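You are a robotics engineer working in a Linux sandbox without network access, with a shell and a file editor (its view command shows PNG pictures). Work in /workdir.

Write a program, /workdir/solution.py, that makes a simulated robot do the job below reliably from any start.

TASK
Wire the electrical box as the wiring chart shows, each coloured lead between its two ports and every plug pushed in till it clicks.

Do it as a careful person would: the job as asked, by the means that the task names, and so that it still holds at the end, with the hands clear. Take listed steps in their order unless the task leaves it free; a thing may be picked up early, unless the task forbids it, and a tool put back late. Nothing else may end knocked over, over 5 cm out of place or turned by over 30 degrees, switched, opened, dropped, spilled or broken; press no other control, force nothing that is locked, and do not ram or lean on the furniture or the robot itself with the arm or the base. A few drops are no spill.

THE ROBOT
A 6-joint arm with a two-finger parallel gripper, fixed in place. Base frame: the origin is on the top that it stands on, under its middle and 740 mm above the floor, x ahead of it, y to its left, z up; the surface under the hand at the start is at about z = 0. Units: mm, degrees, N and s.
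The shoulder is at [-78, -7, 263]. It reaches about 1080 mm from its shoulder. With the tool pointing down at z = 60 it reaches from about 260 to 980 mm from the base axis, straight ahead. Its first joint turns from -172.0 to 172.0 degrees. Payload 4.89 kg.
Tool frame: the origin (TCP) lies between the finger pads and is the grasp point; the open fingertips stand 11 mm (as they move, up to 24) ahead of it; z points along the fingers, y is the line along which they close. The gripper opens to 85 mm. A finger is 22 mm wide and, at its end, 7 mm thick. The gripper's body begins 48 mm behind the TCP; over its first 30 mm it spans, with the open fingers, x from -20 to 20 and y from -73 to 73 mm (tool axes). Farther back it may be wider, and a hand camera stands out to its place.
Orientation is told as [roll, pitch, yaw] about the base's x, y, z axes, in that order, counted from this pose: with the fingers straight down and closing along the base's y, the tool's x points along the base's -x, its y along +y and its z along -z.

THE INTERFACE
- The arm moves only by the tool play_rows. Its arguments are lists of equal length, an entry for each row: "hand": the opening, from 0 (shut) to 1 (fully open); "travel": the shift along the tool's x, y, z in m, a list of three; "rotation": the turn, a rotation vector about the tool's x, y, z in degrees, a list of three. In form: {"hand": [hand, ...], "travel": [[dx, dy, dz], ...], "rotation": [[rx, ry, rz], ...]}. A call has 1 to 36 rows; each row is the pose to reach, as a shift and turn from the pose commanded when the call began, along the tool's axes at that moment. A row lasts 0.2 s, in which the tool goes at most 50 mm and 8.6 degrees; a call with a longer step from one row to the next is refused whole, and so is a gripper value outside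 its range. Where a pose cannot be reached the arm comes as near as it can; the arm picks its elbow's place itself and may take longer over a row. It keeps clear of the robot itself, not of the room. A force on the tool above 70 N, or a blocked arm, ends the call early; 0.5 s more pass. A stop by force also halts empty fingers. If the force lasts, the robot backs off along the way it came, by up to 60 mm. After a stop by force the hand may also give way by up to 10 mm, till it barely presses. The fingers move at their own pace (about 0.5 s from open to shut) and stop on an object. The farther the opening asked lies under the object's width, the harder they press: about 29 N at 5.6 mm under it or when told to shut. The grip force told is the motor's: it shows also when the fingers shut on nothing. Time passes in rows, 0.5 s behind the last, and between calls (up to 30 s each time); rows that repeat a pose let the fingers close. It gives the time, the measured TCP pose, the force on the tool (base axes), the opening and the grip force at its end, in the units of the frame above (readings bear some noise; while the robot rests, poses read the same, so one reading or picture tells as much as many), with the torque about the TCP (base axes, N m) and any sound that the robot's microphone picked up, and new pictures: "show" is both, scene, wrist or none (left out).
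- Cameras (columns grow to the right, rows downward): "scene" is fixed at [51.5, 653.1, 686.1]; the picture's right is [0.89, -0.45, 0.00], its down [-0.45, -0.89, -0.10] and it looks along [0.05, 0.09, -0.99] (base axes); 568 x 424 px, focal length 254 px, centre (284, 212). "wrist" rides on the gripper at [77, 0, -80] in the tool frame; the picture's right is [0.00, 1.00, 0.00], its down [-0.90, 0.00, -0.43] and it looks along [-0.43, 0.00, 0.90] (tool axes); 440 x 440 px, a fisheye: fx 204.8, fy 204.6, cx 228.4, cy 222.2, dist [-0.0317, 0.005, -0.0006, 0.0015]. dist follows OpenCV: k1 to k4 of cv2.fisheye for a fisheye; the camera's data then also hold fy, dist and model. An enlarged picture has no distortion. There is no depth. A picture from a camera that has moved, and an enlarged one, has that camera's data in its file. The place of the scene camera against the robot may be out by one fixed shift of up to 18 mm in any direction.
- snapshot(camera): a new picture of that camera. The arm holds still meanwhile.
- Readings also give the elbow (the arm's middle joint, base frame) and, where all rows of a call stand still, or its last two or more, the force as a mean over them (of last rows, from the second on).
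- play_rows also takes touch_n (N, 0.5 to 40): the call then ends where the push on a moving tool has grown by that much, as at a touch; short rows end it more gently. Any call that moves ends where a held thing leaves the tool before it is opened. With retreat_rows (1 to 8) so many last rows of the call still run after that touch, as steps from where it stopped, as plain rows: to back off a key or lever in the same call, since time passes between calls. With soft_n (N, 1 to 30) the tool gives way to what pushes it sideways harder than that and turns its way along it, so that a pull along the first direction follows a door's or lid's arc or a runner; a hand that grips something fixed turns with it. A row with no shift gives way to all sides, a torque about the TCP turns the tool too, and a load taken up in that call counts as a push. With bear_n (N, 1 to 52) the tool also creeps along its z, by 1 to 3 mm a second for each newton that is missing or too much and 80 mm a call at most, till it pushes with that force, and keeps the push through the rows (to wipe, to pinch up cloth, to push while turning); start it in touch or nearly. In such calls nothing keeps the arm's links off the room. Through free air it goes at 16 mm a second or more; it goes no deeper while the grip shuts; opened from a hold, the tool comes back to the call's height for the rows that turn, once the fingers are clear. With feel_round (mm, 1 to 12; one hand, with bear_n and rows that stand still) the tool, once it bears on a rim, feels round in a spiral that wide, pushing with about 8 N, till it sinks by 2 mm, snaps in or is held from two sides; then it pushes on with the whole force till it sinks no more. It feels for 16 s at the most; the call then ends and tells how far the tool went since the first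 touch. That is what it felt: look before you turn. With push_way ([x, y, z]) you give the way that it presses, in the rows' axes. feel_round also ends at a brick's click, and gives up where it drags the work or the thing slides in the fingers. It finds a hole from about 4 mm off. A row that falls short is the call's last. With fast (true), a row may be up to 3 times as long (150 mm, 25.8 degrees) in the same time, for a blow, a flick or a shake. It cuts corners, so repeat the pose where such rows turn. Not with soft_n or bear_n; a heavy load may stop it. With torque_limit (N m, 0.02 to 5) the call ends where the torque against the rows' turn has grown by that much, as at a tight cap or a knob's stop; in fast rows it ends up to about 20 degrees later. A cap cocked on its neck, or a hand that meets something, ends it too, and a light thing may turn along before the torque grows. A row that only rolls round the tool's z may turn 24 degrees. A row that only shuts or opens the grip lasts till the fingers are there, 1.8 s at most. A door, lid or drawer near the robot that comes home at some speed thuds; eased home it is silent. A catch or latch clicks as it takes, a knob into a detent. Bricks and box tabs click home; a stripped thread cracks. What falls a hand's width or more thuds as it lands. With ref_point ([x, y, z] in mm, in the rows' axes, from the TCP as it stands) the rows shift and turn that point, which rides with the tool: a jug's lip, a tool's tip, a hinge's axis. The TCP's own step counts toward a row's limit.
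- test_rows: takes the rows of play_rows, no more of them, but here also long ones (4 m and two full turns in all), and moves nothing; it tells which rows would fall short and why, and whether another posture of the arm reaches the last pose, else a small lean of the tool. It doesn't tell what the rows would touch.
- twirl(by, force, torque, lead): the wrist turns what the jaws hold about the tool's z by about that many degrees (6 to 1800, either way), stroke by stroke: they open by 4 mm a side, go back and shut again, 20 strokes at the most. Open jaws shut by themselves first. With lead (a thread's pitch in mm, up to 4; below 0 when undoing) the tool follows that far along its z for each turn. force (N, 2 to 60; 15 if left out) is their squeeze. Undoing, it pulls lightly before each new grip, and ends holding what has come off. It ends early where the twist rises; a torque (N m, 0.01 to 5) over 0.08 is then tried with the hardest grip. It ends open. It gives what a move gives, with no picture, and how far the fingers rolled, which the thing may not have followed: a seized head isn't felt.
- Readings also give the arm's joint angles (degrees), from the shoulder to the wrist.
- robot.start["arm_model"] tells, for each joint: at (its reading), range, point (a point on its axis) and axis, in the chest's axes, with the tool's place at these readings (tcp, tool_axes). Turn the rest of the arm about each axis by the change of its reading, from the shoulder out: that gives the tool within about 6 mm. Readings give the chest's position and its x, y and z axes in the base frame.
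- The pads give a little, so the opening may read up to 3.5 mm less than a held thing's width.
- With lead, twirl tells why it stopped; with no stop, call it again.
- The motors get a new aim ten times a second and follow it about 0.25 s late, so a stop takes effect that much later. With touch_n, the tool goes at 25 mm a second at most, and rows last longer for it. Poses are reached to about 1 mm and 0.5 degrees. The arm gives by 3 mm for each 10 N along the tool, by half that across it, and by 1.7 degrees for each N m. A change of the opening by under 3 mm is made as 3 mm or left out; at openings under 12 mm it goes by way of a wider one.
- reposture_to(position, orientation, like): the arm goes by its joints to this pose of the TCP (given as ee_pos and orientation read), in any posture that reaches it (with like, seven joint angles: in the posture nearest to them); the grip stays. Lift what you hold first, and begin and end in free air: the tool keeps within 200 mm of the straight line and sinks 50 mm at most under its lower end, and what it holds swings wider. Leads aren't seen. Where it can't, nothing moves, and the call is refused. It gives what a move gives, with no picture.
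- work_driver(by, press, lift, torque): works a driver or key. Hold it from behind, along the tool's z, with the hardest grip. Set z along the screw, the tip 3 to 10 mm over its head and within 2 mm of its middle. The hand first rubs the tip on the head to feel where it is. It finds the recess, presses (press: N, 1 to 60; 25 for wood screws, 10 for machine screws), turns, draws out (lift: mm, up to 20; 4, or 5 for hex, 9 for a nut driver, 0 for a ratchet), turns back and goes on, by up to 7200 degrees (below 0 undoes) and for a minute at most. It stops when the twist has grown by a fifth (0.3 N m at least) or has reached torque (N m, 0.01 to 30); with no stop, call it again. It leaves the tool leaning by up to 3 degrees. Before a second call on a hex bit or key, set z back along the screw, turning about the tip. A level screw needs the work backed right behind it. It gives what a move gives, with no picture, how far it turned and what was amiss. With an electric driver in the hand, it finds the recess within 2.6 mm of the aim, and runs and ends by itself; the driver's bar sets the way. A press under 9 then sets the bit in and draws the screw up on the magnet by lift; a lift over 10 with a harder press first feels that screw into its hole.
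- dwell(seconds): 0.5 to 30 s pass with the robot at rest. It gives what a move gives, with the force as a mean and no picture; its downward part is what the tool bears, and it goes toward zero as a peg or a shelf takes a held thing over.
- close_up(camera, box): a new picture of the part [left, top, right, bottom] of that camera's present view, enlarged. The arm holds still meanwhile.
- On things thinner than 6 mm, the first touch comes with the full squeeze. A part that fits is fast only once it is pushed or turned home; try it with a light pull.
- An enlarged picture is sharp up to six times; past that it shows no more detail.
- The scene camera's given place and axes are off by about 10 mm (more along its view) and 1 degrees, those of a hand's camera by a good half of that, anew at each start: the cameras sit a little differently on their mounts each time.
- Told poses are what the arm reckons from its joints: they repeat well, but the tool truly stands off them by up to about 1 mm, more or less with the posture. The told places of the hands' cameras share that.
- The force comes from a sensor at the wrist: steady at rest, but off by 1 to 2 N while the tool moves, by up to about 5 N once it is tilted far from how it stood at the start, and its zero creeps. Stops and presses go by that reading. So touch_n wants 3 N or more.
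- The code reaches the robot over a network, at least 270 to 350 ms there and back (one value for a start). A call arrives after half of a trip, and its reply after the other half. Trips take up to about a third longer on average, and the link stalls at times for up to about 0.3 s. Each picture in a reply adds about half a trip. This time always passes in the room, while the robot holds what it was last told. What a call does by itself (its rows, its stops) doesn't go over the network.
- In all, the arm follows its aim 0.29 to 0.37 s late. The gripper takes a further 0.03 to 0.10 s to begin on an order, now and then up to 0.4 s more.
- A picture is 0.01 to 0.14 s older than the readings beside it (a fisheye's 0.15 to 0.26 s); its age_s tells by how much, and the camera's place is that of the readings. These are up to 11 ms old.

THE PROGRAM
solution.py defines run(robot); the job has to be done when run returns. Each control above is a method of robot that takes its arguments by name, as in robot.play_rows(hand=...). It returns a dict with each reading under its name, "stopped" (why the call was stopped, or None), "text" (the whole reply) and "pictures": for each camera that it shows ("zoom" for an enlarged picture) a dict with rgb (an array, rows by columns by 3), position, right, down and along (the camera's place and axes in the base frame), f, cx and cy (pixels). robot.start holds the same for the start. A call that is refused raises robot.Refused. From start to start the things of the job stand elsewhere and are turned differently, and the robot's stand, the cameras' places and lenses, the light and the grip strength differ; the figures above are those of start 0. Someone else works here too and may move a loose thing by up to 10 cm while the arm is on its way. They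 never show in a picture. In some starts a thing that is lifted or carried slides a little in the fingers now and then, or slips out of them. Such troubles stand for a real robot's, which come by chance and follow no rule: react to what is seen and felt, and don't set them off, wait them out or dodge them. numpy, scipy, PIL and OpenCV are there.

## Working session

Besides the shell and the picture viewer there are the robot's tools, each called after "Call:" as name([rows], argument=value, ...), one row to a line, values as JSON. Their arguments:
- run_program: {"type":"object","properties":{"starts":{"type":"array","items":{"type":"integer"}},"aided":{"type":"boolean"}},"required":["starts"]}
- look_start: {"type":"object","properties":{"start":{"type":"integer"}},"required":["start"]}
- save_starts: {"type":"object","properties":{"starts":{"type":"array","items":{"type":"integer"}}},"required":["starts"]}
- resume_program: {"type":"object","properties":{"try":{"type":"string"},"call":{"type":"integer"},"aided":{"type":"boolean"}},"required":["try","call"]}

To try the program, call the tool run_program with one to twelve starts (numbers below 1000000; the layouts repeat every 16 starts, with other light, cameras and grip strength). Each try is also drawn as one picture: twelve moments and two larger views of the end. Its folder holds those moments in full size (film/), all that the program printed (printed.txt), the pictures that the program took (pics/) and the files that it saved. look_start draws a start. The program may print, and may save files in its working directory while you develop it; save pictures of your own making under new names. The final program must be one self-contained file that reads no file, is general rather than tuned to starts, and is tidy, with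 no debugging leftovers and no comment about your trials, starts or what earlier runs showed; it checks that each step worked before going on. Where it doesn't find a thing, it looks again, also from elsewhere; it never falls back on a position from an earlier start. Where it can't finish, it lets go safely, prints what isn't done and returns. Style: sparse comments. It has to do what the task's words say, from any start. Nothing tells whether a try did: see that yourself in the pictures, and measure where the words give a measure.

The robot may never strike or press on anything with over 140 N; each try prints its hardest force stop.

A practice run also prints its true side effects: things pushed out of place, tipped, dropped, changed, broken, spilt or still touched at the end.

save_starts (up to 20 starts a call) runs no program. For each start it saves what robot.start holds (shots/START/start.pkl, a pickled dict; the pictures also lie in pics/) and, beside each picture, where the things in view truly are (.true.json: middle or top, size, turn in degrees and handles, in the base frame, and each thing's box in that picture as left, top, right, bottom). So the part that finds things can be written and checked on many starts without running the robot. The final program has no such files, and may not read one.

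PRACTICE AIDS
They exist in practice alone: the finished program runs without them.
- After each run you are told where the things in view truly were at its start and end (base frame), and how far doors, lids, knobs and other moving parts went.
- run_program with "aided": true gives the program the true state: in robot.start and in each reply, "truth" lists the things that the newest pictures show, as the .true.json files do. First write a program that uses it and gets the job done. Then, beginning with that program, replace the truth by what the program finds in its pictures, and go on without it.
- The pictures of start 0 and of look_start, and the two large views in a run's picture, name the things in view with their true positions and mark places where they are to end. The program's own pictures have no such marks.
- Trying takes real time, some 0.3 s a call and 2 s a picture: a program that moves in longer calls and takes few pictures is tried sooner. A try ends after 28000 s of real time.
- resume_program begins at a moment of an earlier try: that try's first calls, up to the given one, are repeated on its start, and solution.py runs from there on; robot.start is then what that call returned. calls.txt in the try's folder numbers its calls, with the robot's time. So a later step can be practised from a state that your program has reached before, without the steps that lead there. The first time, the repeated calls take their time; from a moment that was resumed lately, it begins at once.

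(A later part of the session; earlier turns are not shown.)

```bash
cd /workdir && python3 rep.py 049 && python3 t45.py 049 && wc -l src/*.py
```

```text
049_start133 |0o=4|1r=1|2y=0|3w=2|4b=3|5g=5|6y=8|7b=7|8w=10|9o=11|10r~|11r=6|14TUGg|15g=9 OK
049_start138 |0y=0|1g notthere|2g~|3g=5|4b=3|6o finger|9TUGo|10r=1|11o~|12w=2|13o~|14o ROLL~|15o noclose|16o=4|17o ROLL~|18o ROLL~|19g=9|20w=10|21o ROLL~|22o SLID NOTIN~|23o SLID NOTIN~|24o ROLL~|25o ROLL~|26o ROLL~|27o ROLL~|28o ROLL~ GONE4|29o finger|30o=4|31o=11|32r=6|33b~|34y=8|35b=7 OK
049_start140 |0y=0|1b=3|2o=4|3r=1|4g=5|5w~|6w=2|7b=7|8w=10|9r=6|10g=9|11o=11|12y=8 OK
049_start141 |0r=1|1y notthere|2y notthere|3y onside|4o notthere|5o=4 GONE4|7w~|8g=5|10w=2|11y notthere GONE4|12b=3|13y=0|14y notthere GONE4|16b=7 GONE0 GONE4|18o=4|19o=11|20r=6 GONE4 GONE11|23TUGo nocord|24w notthere GONE4 GONE11|26y=8 GONE4 GONE11|29TUGo nocord|30g=9|31w=10 PROUD11 OK
049_start142 |0r=1|1g=5|2y=0|3b=3|4o=4|5w~|6w=2|7y=8|8b=7|9w=10|10o=11|11g=9|12r=6 OK
049_start143 |0o=4|1r=1|2y=0|3b=3|4g=5|5w~|6w=2|7g=9|8b=7|9w=10|10y=8|11r=6|12o=11 OK
049_start146 |0r=1|1g~|2g=5|3o~|4o=4|5y=0|6b=3|7w~|8w=2|9y STOPL slip|10r=6|11w=10|12y=8|13b=7|14o=11|15g=9 OK
049_start148 |0b=3|1o=4|2r=1|3y=0|6TUGg stopped in row 10:|9TUGg stopped in row 11:|10w=2|11g notthere|12g notthere|15TUGg|16g onside|17g onside|18g ROLL~|19g onside|20g onside|21g ROLL~|22g onside|23w~|24y=8|25r=6|26o=11|27b~|28b=7|29w~|30w~|31w ROLL~|32w ROLL~|33w ROLL~|34w ROLL~|35w ROLL~|36w ROLL~|37w ROLL~|38w ROLL~|39w=10 FAIL
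049_start149 |0o=4|1r=1|2y=0|3w=2|4b=3|5g=5|6o=11|7y=8|8g=9|9w=10|10b=7|11r=6 OK
049_start150 |0y=0|1o=4|2b=3|3r=1|4g~|5g=5|6w=2|7g~|8g=9|9w=10|10r=6|11o~|12b=7|13o=11|14y=8 OK
049_start154 |0y=0|1o=4|2b=3|3g~|4g~|5g finger|6r~|7r=1|8w=2|9g=5|10r=6|11w=10|12b=7|13g=9|14o=11|17TUGy|18y=8 OK
049_start162 |0r=1|1g~|2g=5|3o~|4o=4|5y=0|6w nocarry|7b~|8b=3|9w~|10w STOPL slip|12w~|13w~|14w=2|15y=8|16o=11|17g=9|18b SLID NOTIN~|19b~|20w=10|21r=6|22b=7 OK
lower flat hang 13 {'SEATED': 11, 'STAGED': 2}
      ['049:138@451s STAGED', '049:154@262s STAGED']
lower flat low 7 {'onside': 1, 'SEATED': 3, 'a finger came': 1, 'the plug slipped': 1, 'STAGED': 1}
      ['049:138@570s onside', '049:154@318s a fing', '049:162@550s the pl', '049:162@647s STAGED']
lower side hang 2 {'the fingers did': 1, 'the plug lies': 1}
lower side low 1 {'the plug lies': 1}
upper flat low 10 {'SEATED': 6, 'STAGED': 3, 'onside': 1}
      ['049:148@792s STAGED', '049:148@1079s STAGED', '049:148@1132s STAGED', '049:148@1187s onside']
upper flat notin 3 {'STAGED': 2, 'onside': 1}
      ['049:138@1025s STAGED', '049:138@1082s onside', '049:162@963s STAGED']
upper side low 15 {'onside': 12, 'STAGED': 1, 'a finger came': 1, 'SEATED': 1}
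   167 src/a_base.py
   237 src/b_arm.py
   136 src/c_bench.py
   228 src/d_plugs.py
    53 src/e_chart.py
   159 src/f_table.py
   695 src/g_job.py
    20 src/x_cal.py
    37 src/x_collect.py
    27 src/x_feel.py
    23 src/x_force.py
    33 src/x_hang.py
    31 src/x_hang2.py
    15 src/x_lay.py
    50 src/x_roll.py
    35 src/x_roll_body.py
    40 src/x_t.py
     4 src/x_t2.py
     2 src/x_under.py
    11 src/y_resume.py
    31 src/z_debug.py
  2034 total
```

```bash
cd /workdir && cat src/g_job.py
```

```text
# ---------------------------------------------------------------- holding a plug

SEATED = -16.5
SEARCH = ((0, 0), (0, 1.2), (0, -1.2), (1.2, 0), (-1.2, 0), (0, 2.5), (0, -2.5))
SIDE_FACE = grid([-15.5, 0, -6.5], [1, 0, 0], [0, 0, 1], 32, 14)


def plug_at(port, depth):
    return pose_at(PORTS[port] + [depth, 0, 0])


def before(port):
    """Where a plug waits to go in: a little high, so that it hides the hole from the camera."""
    return shifted(plug_at(port, -44), 7.5 * UP)


class Hand:
    """Takes plugs, carries them and pushes them home. The grip is the tool's pose in the held plug's axes."""

    def __init__(self, arm, tint):
        self.arm, self.tint = arm, tint
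        self.held = self.grip = self.way_out = self.taken_at = None
        self.cords = []
        self.roll = 52.0

    def look(self, points, margin=4.0):
        return Sight(self.arm.look(points, margin), self.tint)

    @property
    def plug_pose(self):
        return compose(self.arm.pose, inverse(self.grip))

    def approach(self, pose):
        """The offset from which the open hand can come to a pose, from above or along its fingers; or None."""
        if self.arm.clearance(pose, GRASP_OPENING) < 4:
            return None
        for offset in (45 * UP, -45 * tool_axes(pose)[:, 2]):
            poses = [shifted(pose, share * offset) for share in np.linspace(0, 1, 6)]
            if self.arm.within_joints(poses) and self.arm.clearance(poses, GRASP_OPENING, True, False, self.cords) > 3:
                return offset
        return None

    def suits(self, port, grip):
        """Whether the hand, with this grip, can push a plug home."""
        pose = compose(plug_at(port, SEATED), grip)
        across, _, along = tool_axes(pose).T
        front = pose[0] + FINGER_TIP * along[0] + FINGER_HALF * abs(across[0])
        face = SIDE_FACE + [SEATED, 0, 0] + PORTS[port] - pose[:3]
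        bite = np.sum((np.abs(face @ across) < FINGER_HALF) & (face @ along < FINGER_TIP))
        return front < -1.5 and along[0] > 0.2 and bite > 45 and self.arm.within_joints(pose) and self.arm.clearance(pose, 18) > 4

    def close_on(self, plug, grasp, offset):
        """Comes down on a plug from the offset and grips it."""
        arm, pose = self.arm, grasp.pose(plug)
        arm.go([shifted(pose, 0.4 * offset)], step=15)
        if arm.follow([pose], step=5, touch_n=6):
            if np.linalg.norm(arm.pose[:3] - pose[:3]) > 3:
                raise Trouble("a finger came down on something")
            pose = shifted(pose, 3 * UP)
            arm.go([pose], rest=1)
            log("TOUCHED")
        arm.grip(0)
        log("width", arm.width, arm.pose - arm.unwound(pose), arm.force)
        if not 12 < arm.width < 24:
            arm.follow([shifted(pose, 6 * UP)])
            raise Trouble("the fingers did not close on the plug")
        lift = np.linalg.norm((pose - compose(plug.upright, grasp.local(plug)))[:3])
        self.held, self.grip = plug, shifted(grasp.local(plug, True), lift * UP)
        self.way_out, self.taken_at = 0.7 * offset, arm.pose

    @property
    def holds_flat(self):
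        return abs(self.arm.width - 2 * BODY[1]) < 0.65

    @property
    def holds_edgewise(self):
        return self.arm.width < BODY[1] + BODY[2]

    @property
    def holds_reversed(self):
        return abs(wrap(self.grip[3])) > 90

    def winding(self, poses):
        """How far the wrist would turn the held plug on a way through poses of its own."""
        return np.ptp([self.arm.unwound(compose(pose, self.grip))[3] for pose in poses])

    def move(self, poses, **options):
        """Moves the held plug through poses of its own; returns why it was stopped, or None."""
        stopped = self.arm.follow([compose(pose, self.grip) for pose in poses], **options)
        if self.arm.width < 10:
            self.grip = None
            raise Trouble("the plug slipped out")
        return stopped

    def carry(self, ways):
        """Draws the plug out and takes the first clear way, a list of legs (poses, step, ease); false if there is none."""
        arm = self.arm
        out = shifted(self.plug_pose, self.way_out)
        for way in ways:
            poses = [compose(pose, self.grip) for pose in [out] + [pose for leg in way for pose in leg[0]]]
            if arm.within_joints(poses) and arm.clearance(arm.line(poses[0], poses[1:], 15.0), 18) > 4 and arm.reaches(poses):
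                log("carry", *[pose[:4] for leg in way for pose in leg[0]])
                for leg, step, ease in [([out], 15, 2), *way]:
                    stopped = self.move(leg, step=step, ease=ease)
                    if stopped:
                        raise Trouble(stopped)
                return True
        return False

    def check_grip(self):
        """Sees how the plug sits in the fingers; returns how far that moved its nose."""
        expected = Plug(self.held.colour, self.plug_pose)
        sight = self.look(expected.points(CORNERS * [24, 16, 16]))
        sight.chroma *= ramp(sight.light - np.percentile(sight.light, 90), -1.15, -0.85)
        freedom = np.array([2, 0.5, 0.3, 1, 0.4, 1] if self.holds_reversed else [2, 0.5, 1, 1, 2, 1])
        fits = [fit_plug(Plug(expected.colour, expected.pose + [0, 0, 0, 0, tilt, 0]), [sight],
                         (spread, 0.4, spread, 0.5, 2 * spread, 0.5), (2.0, 1.0, 0.5, 0.3), (expected.pose, freedom))
                for tilt, spread in ((0, 1.0), (-10, 4.0), (10, 4.0))]
        seen = max(fits, key=lambda fit: fit.score - strain(fit.pose, expected.pose, freedom) / 2)
        log("held", sight.view.number, seen.pose - expected.pose, [f.score for f in fits], self.arm.width)
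        if seen.score < 0.2:
            raise Trouble("the plug was not seen in the fingers")
        self.grip = compose(inverse(seen.pose), self.arm.pose)
        return np.linalg.norm((seen.points([26, 0, 0]) - expected.points([26, 0, 0]))[1:])

    def line_up(self, port):
        """Holds the plug before its port; false if it has slid too far in the fingers to be pushed home."""
        for _ in range(3):
            self.move([before(port)], step=8, rest=2)
            moved = self.check_grip()
            if not self.suits(port, self.grip):
                log("SLID")
                return False
            if moved < 2:
                break
        return True

    def push_home(self, port, offset=0.0):
        """Pushes the held plug in, bearing down a little as the arm gives upwards; returns if its nose entered and if it clicked."""
        arm = self.arm
        arm.heard = ""
        self.move([shifted(plug_at(port, SEATED + 3.5), offset)], step=2.5, touch_n=13, rest=1)
        log("push", self.plug_pose[0], arm.force, arm.heard)
        entered = self.plug_pose[0] > SEATED - 6
        if entered:
            arm.press(unit(np.array([1, 0, -0.25])), 28)
            log("press", self.plug_pose[0], arm.force, arm.heard, self.plug_pose[1:] - plug_at(port, 0)[1:])
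            arm.follow([shifted(arm.pose, [0.38 * np.clip(arm.force[0], -19, -10), 0, 0])], rest=1)
            log("eased", self.plug_pose[0], arm.force)
        return entered, "snap" in arm.heard

    def insert(self, port):
        """Pushes the plug in and lets it go; without a click, tries a little to each side. False if it is still held."""
        self.way_out = np.array([-40.0, 0, 10])
        offsets = [pair for pair in SEARCH if not (self.holds_reversed and pair[0])]
        while offsets and self.line_up(port):
            offset = np.array([0, *offsets.pop(0)])
            near = shifted(plug_at(port, -34), offset)
            self.move([near], step=8, rest=2)
            self.arm.settle(compose(near, self.grip))
            entered, clicked = self.push_home(port, offset)
            if clicked:
                self.release()
                return True
            if entered:
                offsets.sort(key=lambda pair: pair[1] >= 0)
            self.move([near], step=6)
        log("NOTIN")
        return False

    def press_again(self, plug, port):
        """Takes a plug that stands out of its port and pushes it home."""
        for grasp in PLUGGING_GRASPS:
            grip = grasp.local(plug, True)
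            pose = compose(plug.pose, grip)
            if self.suits(port, grip) and self.arm.travel(shifted(pose, -45 * tool_axes(pose)[:, 2]), GRASP_OPENING, then=[pose]):
                self.arm.go([pose], step=5, touch_n=6)
                self.arm.grip(0)
                self.held, self.grip = plug, grip
                self.push_home(port)
                self.release()
                return
        raise Trouble("no grasp reaches the plug in its port")

    def take_cord(self, colour, pose):
        """Pinches a cord that lies below the hand."""
        tip = pose[:3] + FINGER_TIP * tool_axes(pose)[:, 2]
        points = tip * [1, 1, 0] + grid([-8, -12, 3], [1, 0, 0], [0, 1, 0], 17, 25) @ turn([pose[3], 0, 0]).T
        across = self.look(points, 10).leads(points)[colour].mean(1)
        if not 2 < across.sum() < 12:
            raise Trouble("the cord is not where it was")
        self.arm.go([shifted(pose, (np.average(np.arange(25), weights=across) - 12) * ahead(pose[3] + 90))], step=5, opening=18, touch_n=6)
        self.arm.grip(0)
        log("cord", across.sum(), self.arm.width)
        if not 0.8 < self.arm.width < 8:
            raise Trouble("the fingers did not close on the cord")

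    def release(self):
        """Opens the fingers where they are and draws them back, along their length or upwards."""
        arm = self.arm
        arm.grip(max(GRASP_OPENING, arm.width + 6))
        self.grip = None
        pose = arm.to_bench(*arm.aim)
        back, up = shifted(pose, -45 * tool_axes(pose)[:, 2]), shifted(pose, 45 * UP)
        arm.follow([back if pose[0] > -70 or arm.clearance(back, GRASP_OPENING) > 10 else up], step=15, rest=1)

    def rolled(self, place, roll):
        """The pose from which a plug that is held by its wide faces can fall flat at a place; None if the arm can't get there."""
        pose = pose_at([*place[:2], 22], place[3], 0, roll)
        hand = [compose(shifted(pose, up * UP), self.grip) for up in (30, 6)]
        return pose if self.arm.clearance(hand, GRASP_OPENING) > 4 and self.arm.reaches(hand) else None

    def lay_down(self, place):
        """Sets the held plug on the table; one that is held by its wide faces is rolled over, each time the other way."""
        arm, pose = self.arm, pose_at([*place[:2], BODY[2] + 0.5], place[3])
        if self.holds_edgewise:
            rolled = (self.rolled(place, roll) for roll in (self.roll, -self.roll))
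            pose = next((option for option in rolled if option is not None), pose)
            log("ROLL", pose[5])
            self.roll *= -1
        while arm.clearance(compose(pose, self.grip), GRASP_OPENING) < 3 and pose[2] < 60:
            pose[2] += 2
        self.move([shifted(pose, 12 * UP)], step=15)
        if self.move([pose], step=4, touch_n=4):
            self.move([shifted(self.plug_pose, 4 * UP)], rest=1)
        self.release()

    def let_go(self):
        """Lays down what is still held, in the open, and draws the hand back."""
        if self.grip is not None and self.arm.width > 10:
            now = self.plug_pose
            place = now if now[2] < 25 else pose_at((np.clip(now[0], -270, -160), now[1], 30), now[3])
            try:
                self.move([pose_at((*place[:2], now[2]), now[3]), place], step=25)
                self.lay_down(place)
                return
            except Trouble:
                pass
        if self.arm.pose[2] < 140 or self.arm.opening < GRASP_OPENING:
            self.release()


# ---------------------------------------------------------------- the job

HANG = 390.0
LANE = -250.0
SWEEP = ((-152, -22, 230, -15, 1.0), (-116, -85, 165, -25, 0.8), (-100, -25, 70, -10, 0.2))
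LAID_CORD = np.array([(-20, 0), (-85, -6), (-150, -45), (-195, -40), (-228, 15), (-268, 122)])
SURVEY_POSES = np.array([(-93, 0, 350, 0, 0, 0), (-130, 90, 330, 15, 0, 0), (-130, -90, 300, -15, 0, 0)], float)
INSPECTION_POSES = np.array([(-70, 0, 250, 0, 20, 0), (-80, 40, 260, 10, 20, 0), (-80, -40, 260, -10, 20, 0)], float)
GAUGE_POSES = np.array([(50, 0, 330, 0, 0, 0), (45, 25, 270, 0, 0, 0), (20, 0, 300, 0, 0, 0)], float)
TOP_FACE = grid([-12, -5, BODY[2]], [4, 0, 0], [0, 5, 0], 7, 3)
HOPELESS = 14.0
TUG = 5.5
CROSSING = 5.0
ROUNDS = 80
PATIENCE = 12


class Job:
    def __init__(self, arm):
        self.arm = arm
        self.seated = {}
        self.tried = set()
        self.laid = np.zeros(len(COLOURS))
        self.attempts = [collections.Counter() for _ in COLOURS]
        self.misses = []
        self.presses = collections.Counter()
        self.gauged = False
        find_box(arm)
        self.far = -np.sign((arm.frame.axes.T @ -arm.frame.origin)[1])
        self.visit(SURVEY_POSES, 0)
        self.hand = Hand(arm, neutral_tint(arm.look(GROUND)))
        self.wiring = read_chart(arm, self.hand.tint)
        self.furniture = list(arm.solids)
        log("chart", self.wiring.ravel(), arm.solids[-1].place)

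    def open_ports(self, colour):
        return [port for port in self.wiring[colour] if port not in self.seated]

    def anchor(self, colour):
        """Where the cord of a lead leaves its one seated plug, or None."""
        return next((PORTS[port] + [-40, 0, 0] for port in self.wiring[colour] if port in self.seated), None)

    def note(self, port, colour):
        """Records the colour seated in a port, or with None that the port is empty."""
        self.seated.pop(port, None)
        if colour is not None:
            self.seated[port] = Plug(colour, plug_at(port, SEATED))
        self.arm.solids = self.furniture + [Block((-21, -8, -6), (16, 8, 6), plug.pose) for plug in self.seated.values()]
        self.hand.cords = [Block((-75, -10, -25), (-16, 10, 4), plug.pose) if port > 5 else Block((-45, -3, -8), (-16, 3, 2), plug.pose)
                           for port, plug in self.seated.items()]

    def tries_at(self, colour, place, reach=15):
        """How often a plug of this colour has been gone for, in vain, at about this place."""
        return sum(other == colour and np.linalg.norm((there - place)[:2]) < reach for other, there in self.misses)

    def visit(self, poses, vantage):
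        if not any(self.arm.travel(pose, GRASP_OPENING) for pose in np.roll(poses, -vantage, 0)):
            raise Trouble("there is no way to a place above the mat")

    def port_sights(self, ports):
        """Enlarged pictures of these ports, one for each half of the box, as (port, sight)."""
        for half in ([port for port in sorted(ports) if side * PORTS[port, 1] > 0] for side in (1, -1)):
            if half:
                yield from itertools.product(half, [self.hand.look(PORTS[half, None] + [-15, 0, 0] + CORNERS * [32, 20, 10])])

    def inspect(self, vantage):
        """Sees which of the ports worked on still hold their plugs."""
< truncated lines 312-453 >
...a p: p.score - np.linalg.norm(p.place - plug.place) / 60), [sight]), sight

    def reach_for(self, plug, sight, port):
        """Brings the open hand before a plug, for the best grasp that the arm can reach."""
        refused = set()
        for cost, grasp, offset in self.grasps(plug, sight, port):
            if cost > HOPELESS:
                raise Trouble("other leads lie on the plug")
            pose = grasp.pose(plug)
            if grasp.lean not in refused and self.arm.travel(shifted(pose, offset), GRASP_OPENING, then=[pose]):
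                self.attempts[plug.colour][grasp.lean] += 1
                log("grasp", plug, cost, grasp.lean, grasp.along, grasp.low, offset)
                return grasp, offset
            refused.add(grasp.lean)
        raise Trouble("no grasp reaches the plug")

    def pick(self, plug, port):
        """Takes hold of a plug; true if the hold serves to push it home."""
        seen, (plug, sight) = plug.place, self.examine(plug)
        if plug.on_side and self.table.partner(plug) and self.tries_at(plug.colour, seen) == 1:
            self.misses += 2 * [(plug.colour, seen)]
            raise Trouble("the plug lies on its side; its partner may do better")
        sights = [sight]
        for _ in range(3):
            grasp, offset = self.reach_for(plug, sight, port)
            sights.append(self.hand.look(plug.place + CORNERS * [30, 30, 7]))
            planned, plug = plug, settle_plug(plug, sights)
            log("nearer", sights[-1].view.number, plug)
            if plug.score < 0.65 * planned.score or np.linalg.norm(plug.place - planned.place) > 10:
                raise Trouble("the plug has been moved")
            if plug.on_side == planned.on_side and self.hand.approach(grasp.pose(plug)) is not None:
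                self.hand.close_on(plug, grasp, offset)
                self.on_top(plug.colour)
                return self.hand.holds_flat and self.direct(plug, grasp, port) and self.hand.suits(port, self.hand.grip)
        raise Trouble("the plug lies otherwise than it seemed")

    def lane_ways(self, port, goal):
        """Ways that lift a loose lead clear, slowly lest it swing, and lay its other end flat behind the lane of the port."""
        hand, plug, y = self.hand, self.hand.held, PORTS[port, 1]
        if hand.plug_pose[2] > 30 or self.in_lane(plug):
            yield [([pose_at((-100, y, 70)), goal], 20, 3)]
        side, below = self.curl(plug), (self.table.partner(plug) or plug).place
        for aside, (inward, height), turned in itertools.product((130, 90, 50), ((0.0, HANG), (0.3, HANG), (0.6, HANG - 30)), (0, 25, 45)):
            lift = pose_at((np.clip(below[0] + 30, -190, -90), below[1] * (1 - inward), 280), plug.upright[3] * (1 - inward))
            if hand.winding([hand.plug_pose, lift]) > 150:
                lift[3] = plug.heading
            top = pose_at([LANE, y + side * aside, height] + 45 * ahead(side * turned), side * turned)
            landed = pose_at((top[0], top[1] - side * 8, 302), top[3])
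            sweep = [pose_at((x, y + side * across, z), side * (heading + share * turned)) for x, across, z, heading, share in SWEEP] + [goal]
            if hand.winding([top, *sweep]) < 150:
                yield [([lift], 30, 3), ([raised(lift, height)], 8, 2), ([top], 22, 5), ([landed], 15, 3), (sweep, 25, 5)]

    def low_ways(self, goal):
        """Ways to a place in front of the box that keep a plugged cord slack, and draw it out from under others first."""
        now, anchor = self.hand.plug_pose, self.anchor(self.hand.held.colour)
        height = goal[2] + 30 if goal[2] > 30 else 45
        among_cords = self.hand.cords and now[0] > -165 and abs(now[1]) < 260
        hub = goal[:2] if anchor is None else anchor[:2] - [150 if among_cords else 110, 0]
        for share, back in ((0.8 if among_cords else 0.3, 0), (0.6, 0), (0.3, 40), (0.9, 40)):
            start = pose_at([*(now[:2] + share * (hub - now[:2]) - [back, 0]), 115 if among_cords else min(height, 100)], now[3])
            yield [([raised(now, 115)] * bool(among_cords and now[2] < 30) + [start, pose_at((min(goal[0], -120), goal[1], height), goal[3]),
                     shifted(goal, [-35 * (goal[2] > 30), 0, 10]), goal], 30, 3)]

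    def resting_places(self):
        """Places that suit the cord of the held plug, each with the turn that leads there without a loop."""
        plug, anchor = self.hand.held, self.anchor(self.hand.held.colour)
        if anchor is None:
            heading = np.clip(wrap(plug.heading), -45, 45)
            for x, y in itertools.product(range(-110, -201, -30), range(-280, 281, 20)):
                yield pose_at((x, y, 30), heading), heading - wrap(plug.heading)
            return
        bent = wrap(plug.heading + 180)
        if abs(bent) > 120 and bent * (plug.place[1] - anchor[1]) > 0:
            bent -= math.copysign(360, bent)
        for side, (x, heading), aside in itertools.product((-1, 1), ((-195, 65), (-220, 85), (-245, 100), (-265, 115)), (30, 60, 90, 120, 145)):
            yield pose_at((x, anchor[1] + side * aside, 30), side * heading), side * (heading - 180) - bent

    def crowding(self, place):
        """How much of other leads lies where the held plug would be laid and taken again."""
        strangers = [colour for colour in range(len(COLOURS)) if colour != self.hand.held.colour]
        return self.table.litter(strangers, [place[:3] - 20 * ahead(place[3]), place[:3] + 10 * ahead(place[3])], 65)

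    def serves(self, place, port, flip):
        """Whether a plug laid at a place could be taken there, with the hand turned so, and pushed home."""
        there = Plug(self.hand.held.colour, pose_at([*place[:2], BODY[2]], place[3]))
        grasp = next((grasp for grasp in PLUGGING_GRASPS[::4] if grasp.lean[0] == flip and self.direct(there, grasp, port)), None)
        poses = [shifted(grasp.pose(there), [0, 25 * side, 0]) for side in (-1, 1) if grasp]
        return bool(poses) and all(self.hand.approach(pose) is not None for pose in poses) and self.arm.reaches(poses)

    def free_places(self, port):
        """Places with little else on them, from which the held plug can be taken for its port; best first."""
        arm, hand, plug = self.arm, self.hand, self.hand.held
        options = [(np.linalg.norm(place[:2] - plug.place[:2]) / 75 + abs(swing) / 120 + 3 * ramp(abs(swing), 100, 160) + 0.4 * self.crowding(place)
                    + 1.5 * max(0, self.tries_at(plug.colour, place[:3], 75) - 1), place, swing) for place, swing in self.resting_places()]
        for (_, place, swing), flip in sorted(itertools.product(options, (0, 180)), key=lambda pair: pair[0][0] + pair[1] / 90):
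            held = [arm.unwound(compose(raised(place, height), hand.grip)) for height in (30, 45)]
            if (abs(held[0][3] - hand.taken_at[3] - swing) < 90 and arm.within_joints(held) and arm.clearance(held, GRASP_OPENING) > 12
                    and self.serves(place, port, flip) and not (hand.holds_edgewise and hand.rolled(place, hand.roll) is None)):
                yield place, swing

    def overshoot(self, place, swing):
        """How far to go past a place and back: a bent cord springs back, and a partner that is pushed along stays too near."""
        plug, partner = self.hand.held, self.table.partner(self.hand.held)
        if partner is None:
            return pose_at((0, 0, 5), np.clip(0.6 * swing, -45, 45))
        towards = unit((partner.place - plug.place) * [1, 1, 0])
        return pose_at(towards * np.clip(0.5 * (place[:3] - plug.place) @ towards, 0, 60) + 5 * UP)

    def staging_ways(self, port):
        """Ways to where the held plug can be taken better: before its port, in the open, or at least nearer the middle."""
        hand = self.hand
        if self.anchor(hand.held.colour) is None and (hand.holds_flat or hand.holds_edgewise):
            places = [pose_at((x, PORTS[port, 1] + aside, 30)) for aside in (0, -25, 25) for x in (-100, -80, -125)]
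            for place in itertools.islice((place for place in sorted(places, key=self.crowding) if self.serves(place, port, 0)), 2):
                yield from self.lane_ways(port, place)
        for place, swing in itertools.islice(self.free_places(port), 6):
            for share, way in itertools.product((1.0, 0.5, 0.0), self.low_ways(place)):
                yield way + [([place + share * self.overshoot(place, swing)], 20, 1), ([place], 20, 1)]
        now = hand.plug_pose
        for share, height in itertools.product((0.45, 0.25), (max(now[2], 30), 115)):
            goal = pose_at([*(now[:2] + share * (np.array([-260, 0]) - now[:2])), height], now[3])
            yield [([raised(now, height), goal, pose_at([*goal[:2], 30], now[3])], 20, 3)]

    def transfer(self, plug, port):
        """Plugs a plug in; one that cannot be held for that is laid where it can."""
        hand, loose = self.hand, self.anchor(plug.colour) is None
        if self.pick(plug, port) and hand.carry(self.lane_ways(port, before(port)) if loose else self.low_ways(before(port))):
            self.tried.add(port)
            if hand.insert(port):
                self.note(port, plug.colour)
                self.attempts[plug.colour].clear()
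                self.misses = [miss for miss in self.misses if miss[0] != plug.colour]
                log("SEATED", port)
                return
            if hand.holds_reversed:
                self.attempts[plug.colour]["reverse again at"] = self.attempts[plug.colour]["all"] + 4
        if not hand.carry(self.staging_ways(port)):
            raise Trouble("there is no way to carry the plug")
        hand.lay_down(hand.plug_pose)
        log("STAGED")

    def still_end(self, colour):
        """The end of a lead that is to stay where it is while the other is drawn out."""
        plugs = sorted((plug for plug in self.table.plugs if plug.colour == colour), key=lambda plug: self.curl(plug) == self.far)
        cells = MAP[self.table.masks[colour]]
        if self.anchor(colour) is not None or not len(cells):
            return self.anchor(colour)
        return plugs[self.attempts[colour]["tug"] % len(plugs)].place if plugs else cells[cells[:, 0].argmax()]

    def pulls(self, colour, pose, hold, origin):
        """Ways to pull a cord so that its loose end follows onto the open mat, with their costs."""
        stub, depth = LEAD_LENGTH + 20 - hold.length, 160 if self.anchor(colour) is None else 230
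        strangers = [other for other in range(len(COLOURS)) if other != colour]
        for x, y in itertools.product(range(-130, -281, -15), range(-330, 331, 20)):
            goal = np.array([x, y, hold.point[2]])
            span, trail = np.linalg.norm(goal - origin), hold.end - goal
            slack = span < 0.85 * hold.length or self.anchor(colour) is None
            if slack and np.linalg.norm(trail) > np.linalg.norm(hold.end - hold.point) + 45:
                end = goal + trail * min(1.0, stub / np.linalg.norm(trail))
                cost = abs(end[0] + depth) / 25 + max(0, abs(end[1]) - 260) / 25 + max(0, 0.7 * hold.length - span) / 40
                cost += np.linalg.norm(goal - hold.point) / 150 + 0.3 * self.table.litter(strangers, [goal, end], 50)
                goal = pose + pose_at(goal - hold.point + 3 * UP, np.clip(wrap(bearing(trail) - bearing(hold.end - hold.point)), -30, 30))
                yield cost, [shifted((7 * pose + goal) / 8, 16 * UP), shifted(goal, 14 * UP), goal]

    def tug(self, colour):
        """Brings a lead into the open by its cord, where its plugs are hidden or out of reach."""
        self.survey(0)
        arm, origin = self.arm, self.still_end(colour)
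        holds = self.table.cord_holds(colour, origin)
        holds = holds[2 * self.attempts[colour]["tug"]::2][:12] + holds[:4] + holds[-4:]
        self.attempts[colour]["tug"] += 1
        for tilt, hold, flip in itertools.product((0, 25, -25), holds, (0, 180)):
            pose = Grasp(tilt, 0, flip, 0, 1).pose(Plug(colour, pose_at([*hold.point[:2], BODY[2]], hold.heading)))
            offset = self.hand.approach(pose)
            if offset is None:
                continue
            options = sorted(self.pulls(colour, pose, hold, origin), key=lambda pair: pair[0])
            ways = (way for _, way in options[:25] if arm.within_joints(way) and all(abs(arm.unwound(p)[3] - arm.unwound(pose)[3]) < 90 for p in way)
                    and arm.clearance(arm.line(pose, way, 15.0), GRASP_OPENING, also=self.hand.cords) > 4)
            for way in itertools.islice(ways, 3):
                if arm.travel(shifted(pose, offset), GRASP_OPENING, then=[pose, *way]):
                    log("TUG", COLOURS[colour], pose, hold.length, hold.end, way[-1])
                    self.hand.take_cord(colour, pose)
                    arm.go(way, step=12, ease=4, rest=1)
                    self.hand.release()
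                    self.on_top(colour)
                    return
        raise Trouble("no part of the cord can be taken")

    def step(self, vantage):
        """Does the next thing that the pictures call for; returns the vantage to look from next, or None at the end."""
        if self.tried:
            self.inspect(vantage)
        due = self.due()
        if self.seated and (not due or min(due.values()) > 5 and max(self.seated) < 6 and not self.gauged):
            for port, plug in self.gauge().items():
                log("PROUD", port, plug)
                self.presses[port] += 1
                self.hand.press_again(plug, port)
                return 0
            self.gauged = True
        if not due:
            return None
        self.survey(vantage)
        colour, plug = self.choose(due)
        if plug is None and vantage == 0:
            return 1 + self.attempts[colour]["tug"] % 2
        self.attempts[colour]["all"] += 1
        if plug is None:
            self.tug(colour)
        else:
            log("next", plug, due[colour])
            self.misses.append((colour, plug.place))
            self.transfer(plug, due[colour])
        return 0

    def work(self):
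        vantage = 0
        for _ in range(ROUNDS):
            try:
                vantage = self.step(vantage)
            except (Trouble, self.arm.robot.Refused) as trouble:
                log("TROUBLE", trouble)
                self.hand.let_go()
                vantage = 0
            if vantage is None:
                break
        self.visit(SURVEY_POSES, 0)


def run(robot):
    job = None
    try:
        job = Job(Arm(robot))
        job.work()
    except (Trouble, robot.Refused) as trouble:
        print("Stopped:", trouble)
    if job is None:
        print("Not done: no lead is plugged in.")
        return
    job.survey(0)  # debug
    missing = [f"{COLOURS[colour]} in {PORT_NAMES[port]}" for colour in range(len(COLOURS)) for port in job.open_ports(colour)]
    print("Not done: " + ", ".join(missing) if missing else "All six leads are plugged in as the chart shows.")
```

```bash
cd /workdir && sed -n 308,456p src/g_job.py
```

```text
                yield from itertools.product(half, [self.hand.look(PORTS[half, None] + [-15, 0, 0] + CORNERS * [32, 20, 10])])

    def inspect(self, vantage):
        """Sees which of the ports worked on still hold their plugs."""
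        self.visit(INSPECTION_POSES, vantage)
        for port, sight in self.port_sights(self.tried):
            plug = Plug(int(np.argwhere(self.wiring == port)[0, 0]), plug_at(port, SEATED))
            shown = sight.view.sample(plug.points(TOP_FACE), sight.mask(plug.colour)).mean()
            hole = hole_response(sight.view, PORTS[port], 2, 2, 4)[0].max()
            there = shown > 0.3 and hole < 0.75
            if not there and port in self.seated or there and (shown < 0.6 or hole > 0.55): log("GONE" if not there else "doubt", port, shown, hole, sight.view.number)
            self.note(port, plug.colour if there else None)

    def gauge(self):
        """Looks down on the plugs; returns those that stand out of their ports, by port."""
        proud = dict(self.seated)
        for vantage in (0, 1):
            self.visit(GAUGE_POSES, vantage)
            fits = {port: fit_plug(self.seated[port], [sight], (2.5, 0.5, 0, 1.5, 0, 0), (2.0, 1.0, 0.5))
                    for port, sight in self.port_sights(self.seated)}
            log("gauge", *[f"{port}:{fit.place[0] - SEATED:.1f}/{fit.heading:.1f}/{fit.score:.2f}" for port, fit in sorted(fits.items())])
            usual = np.median([fit.place[0] for fit in fits.values()])
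            proud = {port: fits[port] for port in proud if fits[port].place[0] < usual - 0.55 and self.presses[port] < 2}
            if not proud:
                break
        return proud

    def survey(self, vantage):
        self.visit(SURVEY_POSES, vantage)
        reach = 470 if vantage == 0 else 540
        spans = [(135, reach), (-165, 165), (-reach, -135)]
        sights = [self.hand.look(np.array([[x, y, 0] for x in (TABLE_EDGE, 50) for y in span])) for span in spans]
        wanted = [len(self.open_ports(colour)) for colour in range(len(COLOURS))]
        self.table = Table(sights, spans, wanted, list(self.seated.values()), self.furniture,
                           lambda plug: 0.15 * self.tries_at(plug.colour, plug.place))
        log("survey", sights[0].view.number, *self.table.plugs)

    def curl(self, plug):
        """The side to which the cord bends from this plug: 1 for its left, -1 for its right."""
        other = self.table.partner(plug)
        return self.far if other is None else math.copysign(1, (other.place - plug.place) @ plug.axes[:, 1])

    def laying_costs(self):
        """By loose lead and side of its curl, what laying it next and the rest after it would cross and cover."""
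        table, loose = self.table, frozenset(colour for colour in range(len(COLOURS)) if self.anchor(colour) is None)
        crossed, covered, handles = {}, {}, {}
        for colour, side in itertools.product(loose, (-1, 1)):
            cord = LAID_CORD * [1, side] + [0, PORTS[self.wiring[colour, 0], 1]]
            crossed[colour, side] = {other: ramp(table.litter([other], cord, 24), 0.2, 1.5) for other in loose}
            covered[colour, side] = table.beside(band(cord, 4) | band(cord[:2], 30), 26)
            handles[colour, side] = {plug for plug in table.plugs if plug.colour == colour and self.curl(plug) == side}
        against = np.interp(self.far * PORTS[self.wiring[:, 0], 1], (-160, -32), (2.5, 7.0))
        over = {(colour, other): self.burden(colour, [other]) for colour in loose for other in loose}

        def laying(colour, side, left, barred):
            left = left - {colour}
            barred = frozenset(plug for plug in barred | covered[colour, side] if plug.colour in left)
            return against[colour] * (side != self.far) + 2.5 * sum(crossed[colour, side][other] for other in left) + rest(left, barred)

        @functools.cache
        def rest(left, barred):
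            return min((laying(colour, side, left, barred) + 10 * (handles[colour, side] <= barred) + CROSSING * sum(over[colour, other] for other in left)
                        for colour in left for side in (-1, 1)), default=0.0)
        barred = table.beside(table.masks[[colour for colour in range(len(COLOURS)) if colour not in loose]].any(0), 22)
        costs = {key: laying(*key, loose, barred) for key in crossed}
        return {key: cost - min(costs.values()) for key, cost in costs.items()}

    def direct(self, plug, grasp, port):
        """Whether a grasp serves to push the plug home, with no long way round for the wrist."""
        if plug.on_side or grasp not in PLUGGING_GRASPS:
            return False
        attempts = self.attempts[plug.colour]
        if grasp.lean[0] and (grasp.low > 2 or abs(plug.upright[4]) > 5 or attempts["all"] < attempts["reverse again at"]):
            return False
        grip = grasp.local(plug, True)
        swing = self.arm.unwound(grasp.pose(plug))[3] - self.arm.unwound(compose(plug_at(port, SEATED), grip))[3]
        return abs(swing) < 200 and self.hand.suits(port, grip)

    def grasps(self, plug, sight, port):
        """The clear grasps of a plug as (cost, grasp, approach), best first; needing a second pick costs more."""
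        around = surroundings(plug, sight, self.table.others(plug), [other.colour for other in self.seated.values()])
        costs = np.array([grasp.cost(self.direct(plug, grasp, port)) + grasp.obstruction(plug, around)
                          + 0.5 * self.attempts[plug.colour][grasp.lean] + HOPELESS * (plug.on_side and abs(grasp.lean[1]) > 20)
                          for grasp in GRASPS])
        for k in np.argsort(costs)[:150]:
            offset = self.hand.approach(GRASPS[k].pose(plug))
            if offset is not None:
                yield costs[k], GRASPS[k], offset

    def on_top(self, colour):
        self.laid[colour] = self.laid.max() + 1

    def burden(self, colour, others):
        """How many of the other leads lie over this one: those laid later; for untouched leads, the pictures tell."""
        def lead(other):
            seen = 0 if self.laid[colour] and self.laid[other] else self.table.breaks(colour, other) - self.table.breaks(other, colour)
            return seen or self.laid[other] - self.laid[colour]
        return sum(lead(other) > 0 for other in others if other != colour and self.table.meet(colour, other))

    def in_lane(self, plug):
        """Whether a loose lead lies stretched out already, with this plug in front of its port."""
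        other = self.table.partner(plug)
        aside = abs(plug.place[1] - PORTS[self.wiring[plug.colour, 0], 1])
        return other is not None and other.place[0] < min(-190, plug.place[0] - 60) and aside < 40 and abs(wrap(plug.heading)) < 35

    def due(self):
        """The next port of each lead that is to be filled now; plugs in the upper row would bar the hand from the lower."""
        ports = {colour: self.open_ports(colour)[0] for colour in range(len(COLOURS))
                 if self.open_ports(colour) and self.attempts[colour]["all"] < PATIENCE}
        return {colour: port for colour, port in ports.items() if port < 6} or ports

    def choose(self, due):
        """The lead that is best worked on next, and its plug to take; without a plug, its cord is to be taken."""
        laying, options = self.laying_costs(), []
        for colour, port in due.items():
            costs = [(TUG + 3 * self.attempts[colour]["tug"] + laying.get((colour, self.far), 0) + 4 * (port < 6), 0, None)]
            for plug in [plug for plug in self.table.plugs if plug.colour == colour]:
                tries = self.tries_at(colour, plug.place)
                effort = next(self.grasps(plug, self.table.sight_of(plug), port), (HOPELESS,))[0] + 3 * max(0, 0.8 - plug.score) + 3 * tries
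                if effort < HOPELESS:
                    cost = effort + (-4 if self.in_lane(plug) and tries < 2 else laying.get((colour, self.curl(plug)), 0))
                    costs.append((cost - 2 * (port > 5) * ramp(plug.place[0], -210, -160), effort, plug))
            cost, effort, plug = min(costs, key=lambda option: option[0])
            cost += CROSSING * (1 + (port > 5)) * self.burden(colour, due) + 0.4 * self.attempts[colour]["all"]
            if port < 6:
                # A lead that is hard to take gets no easier while others are laid over it.
                cost -= 0.65 * min(effort, 6.5)
                cost += 0.4 * sum(0 < self.far * (PORTS[other, 1] - PORTS[port, 1]) < 130 for other in due.values())
            options.append((cost, colour, plug))
        log("costs", [(COLOURS[c], cost, self.burden(c, due), "tug" * (p is None)) for cost, c, p in options])
        return min(options, key=lambda option: option[0])[1:]

    def examine(self, plug):
        """Looks at a plug from nearby."""
        inward = unit(np.array([-170, 0, 0]) - plug.place * [1, 1, 0] + 1e-3)
        views = itertools.product((0, 60, 120), (plug.heading, 0), (130, 190))
        if not any(self.arm.travel(pose_at(plug.place + inward * aside + UP * height - ahead(heading) * 10, heading, 10), GRASP_OPENING)
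                   for aside, heading, height in views):
            raise Trouble("there is no way to look at the plug")
        sight = self.hand.look(plug.place + CORNERS * [58, 58, 0])
        found = find_plugs(sight, plug.colour, plug.place[:2] - 25, plug.place[:2] + 25, list(self.seated.values()), self.furniture)
        found = [p for p in found if p.score > (0.45 if p.colour != WHITE else 0.55 if on_mat(p.place, -25) else 0.7)]
        log("examine", sight.view.number, *found)
        if not found:
            raise Trouble("the plug is not where it was")
        return settle_plug(max(found, key=lambda p: p.score - np.linalg.norm(p.place - plug.place) / 60), [sight]), sight

    def reach_for(self, plug, sight, port):
        """Brings the open hand before a plug, for the best grasp that the arm can reach."""
```

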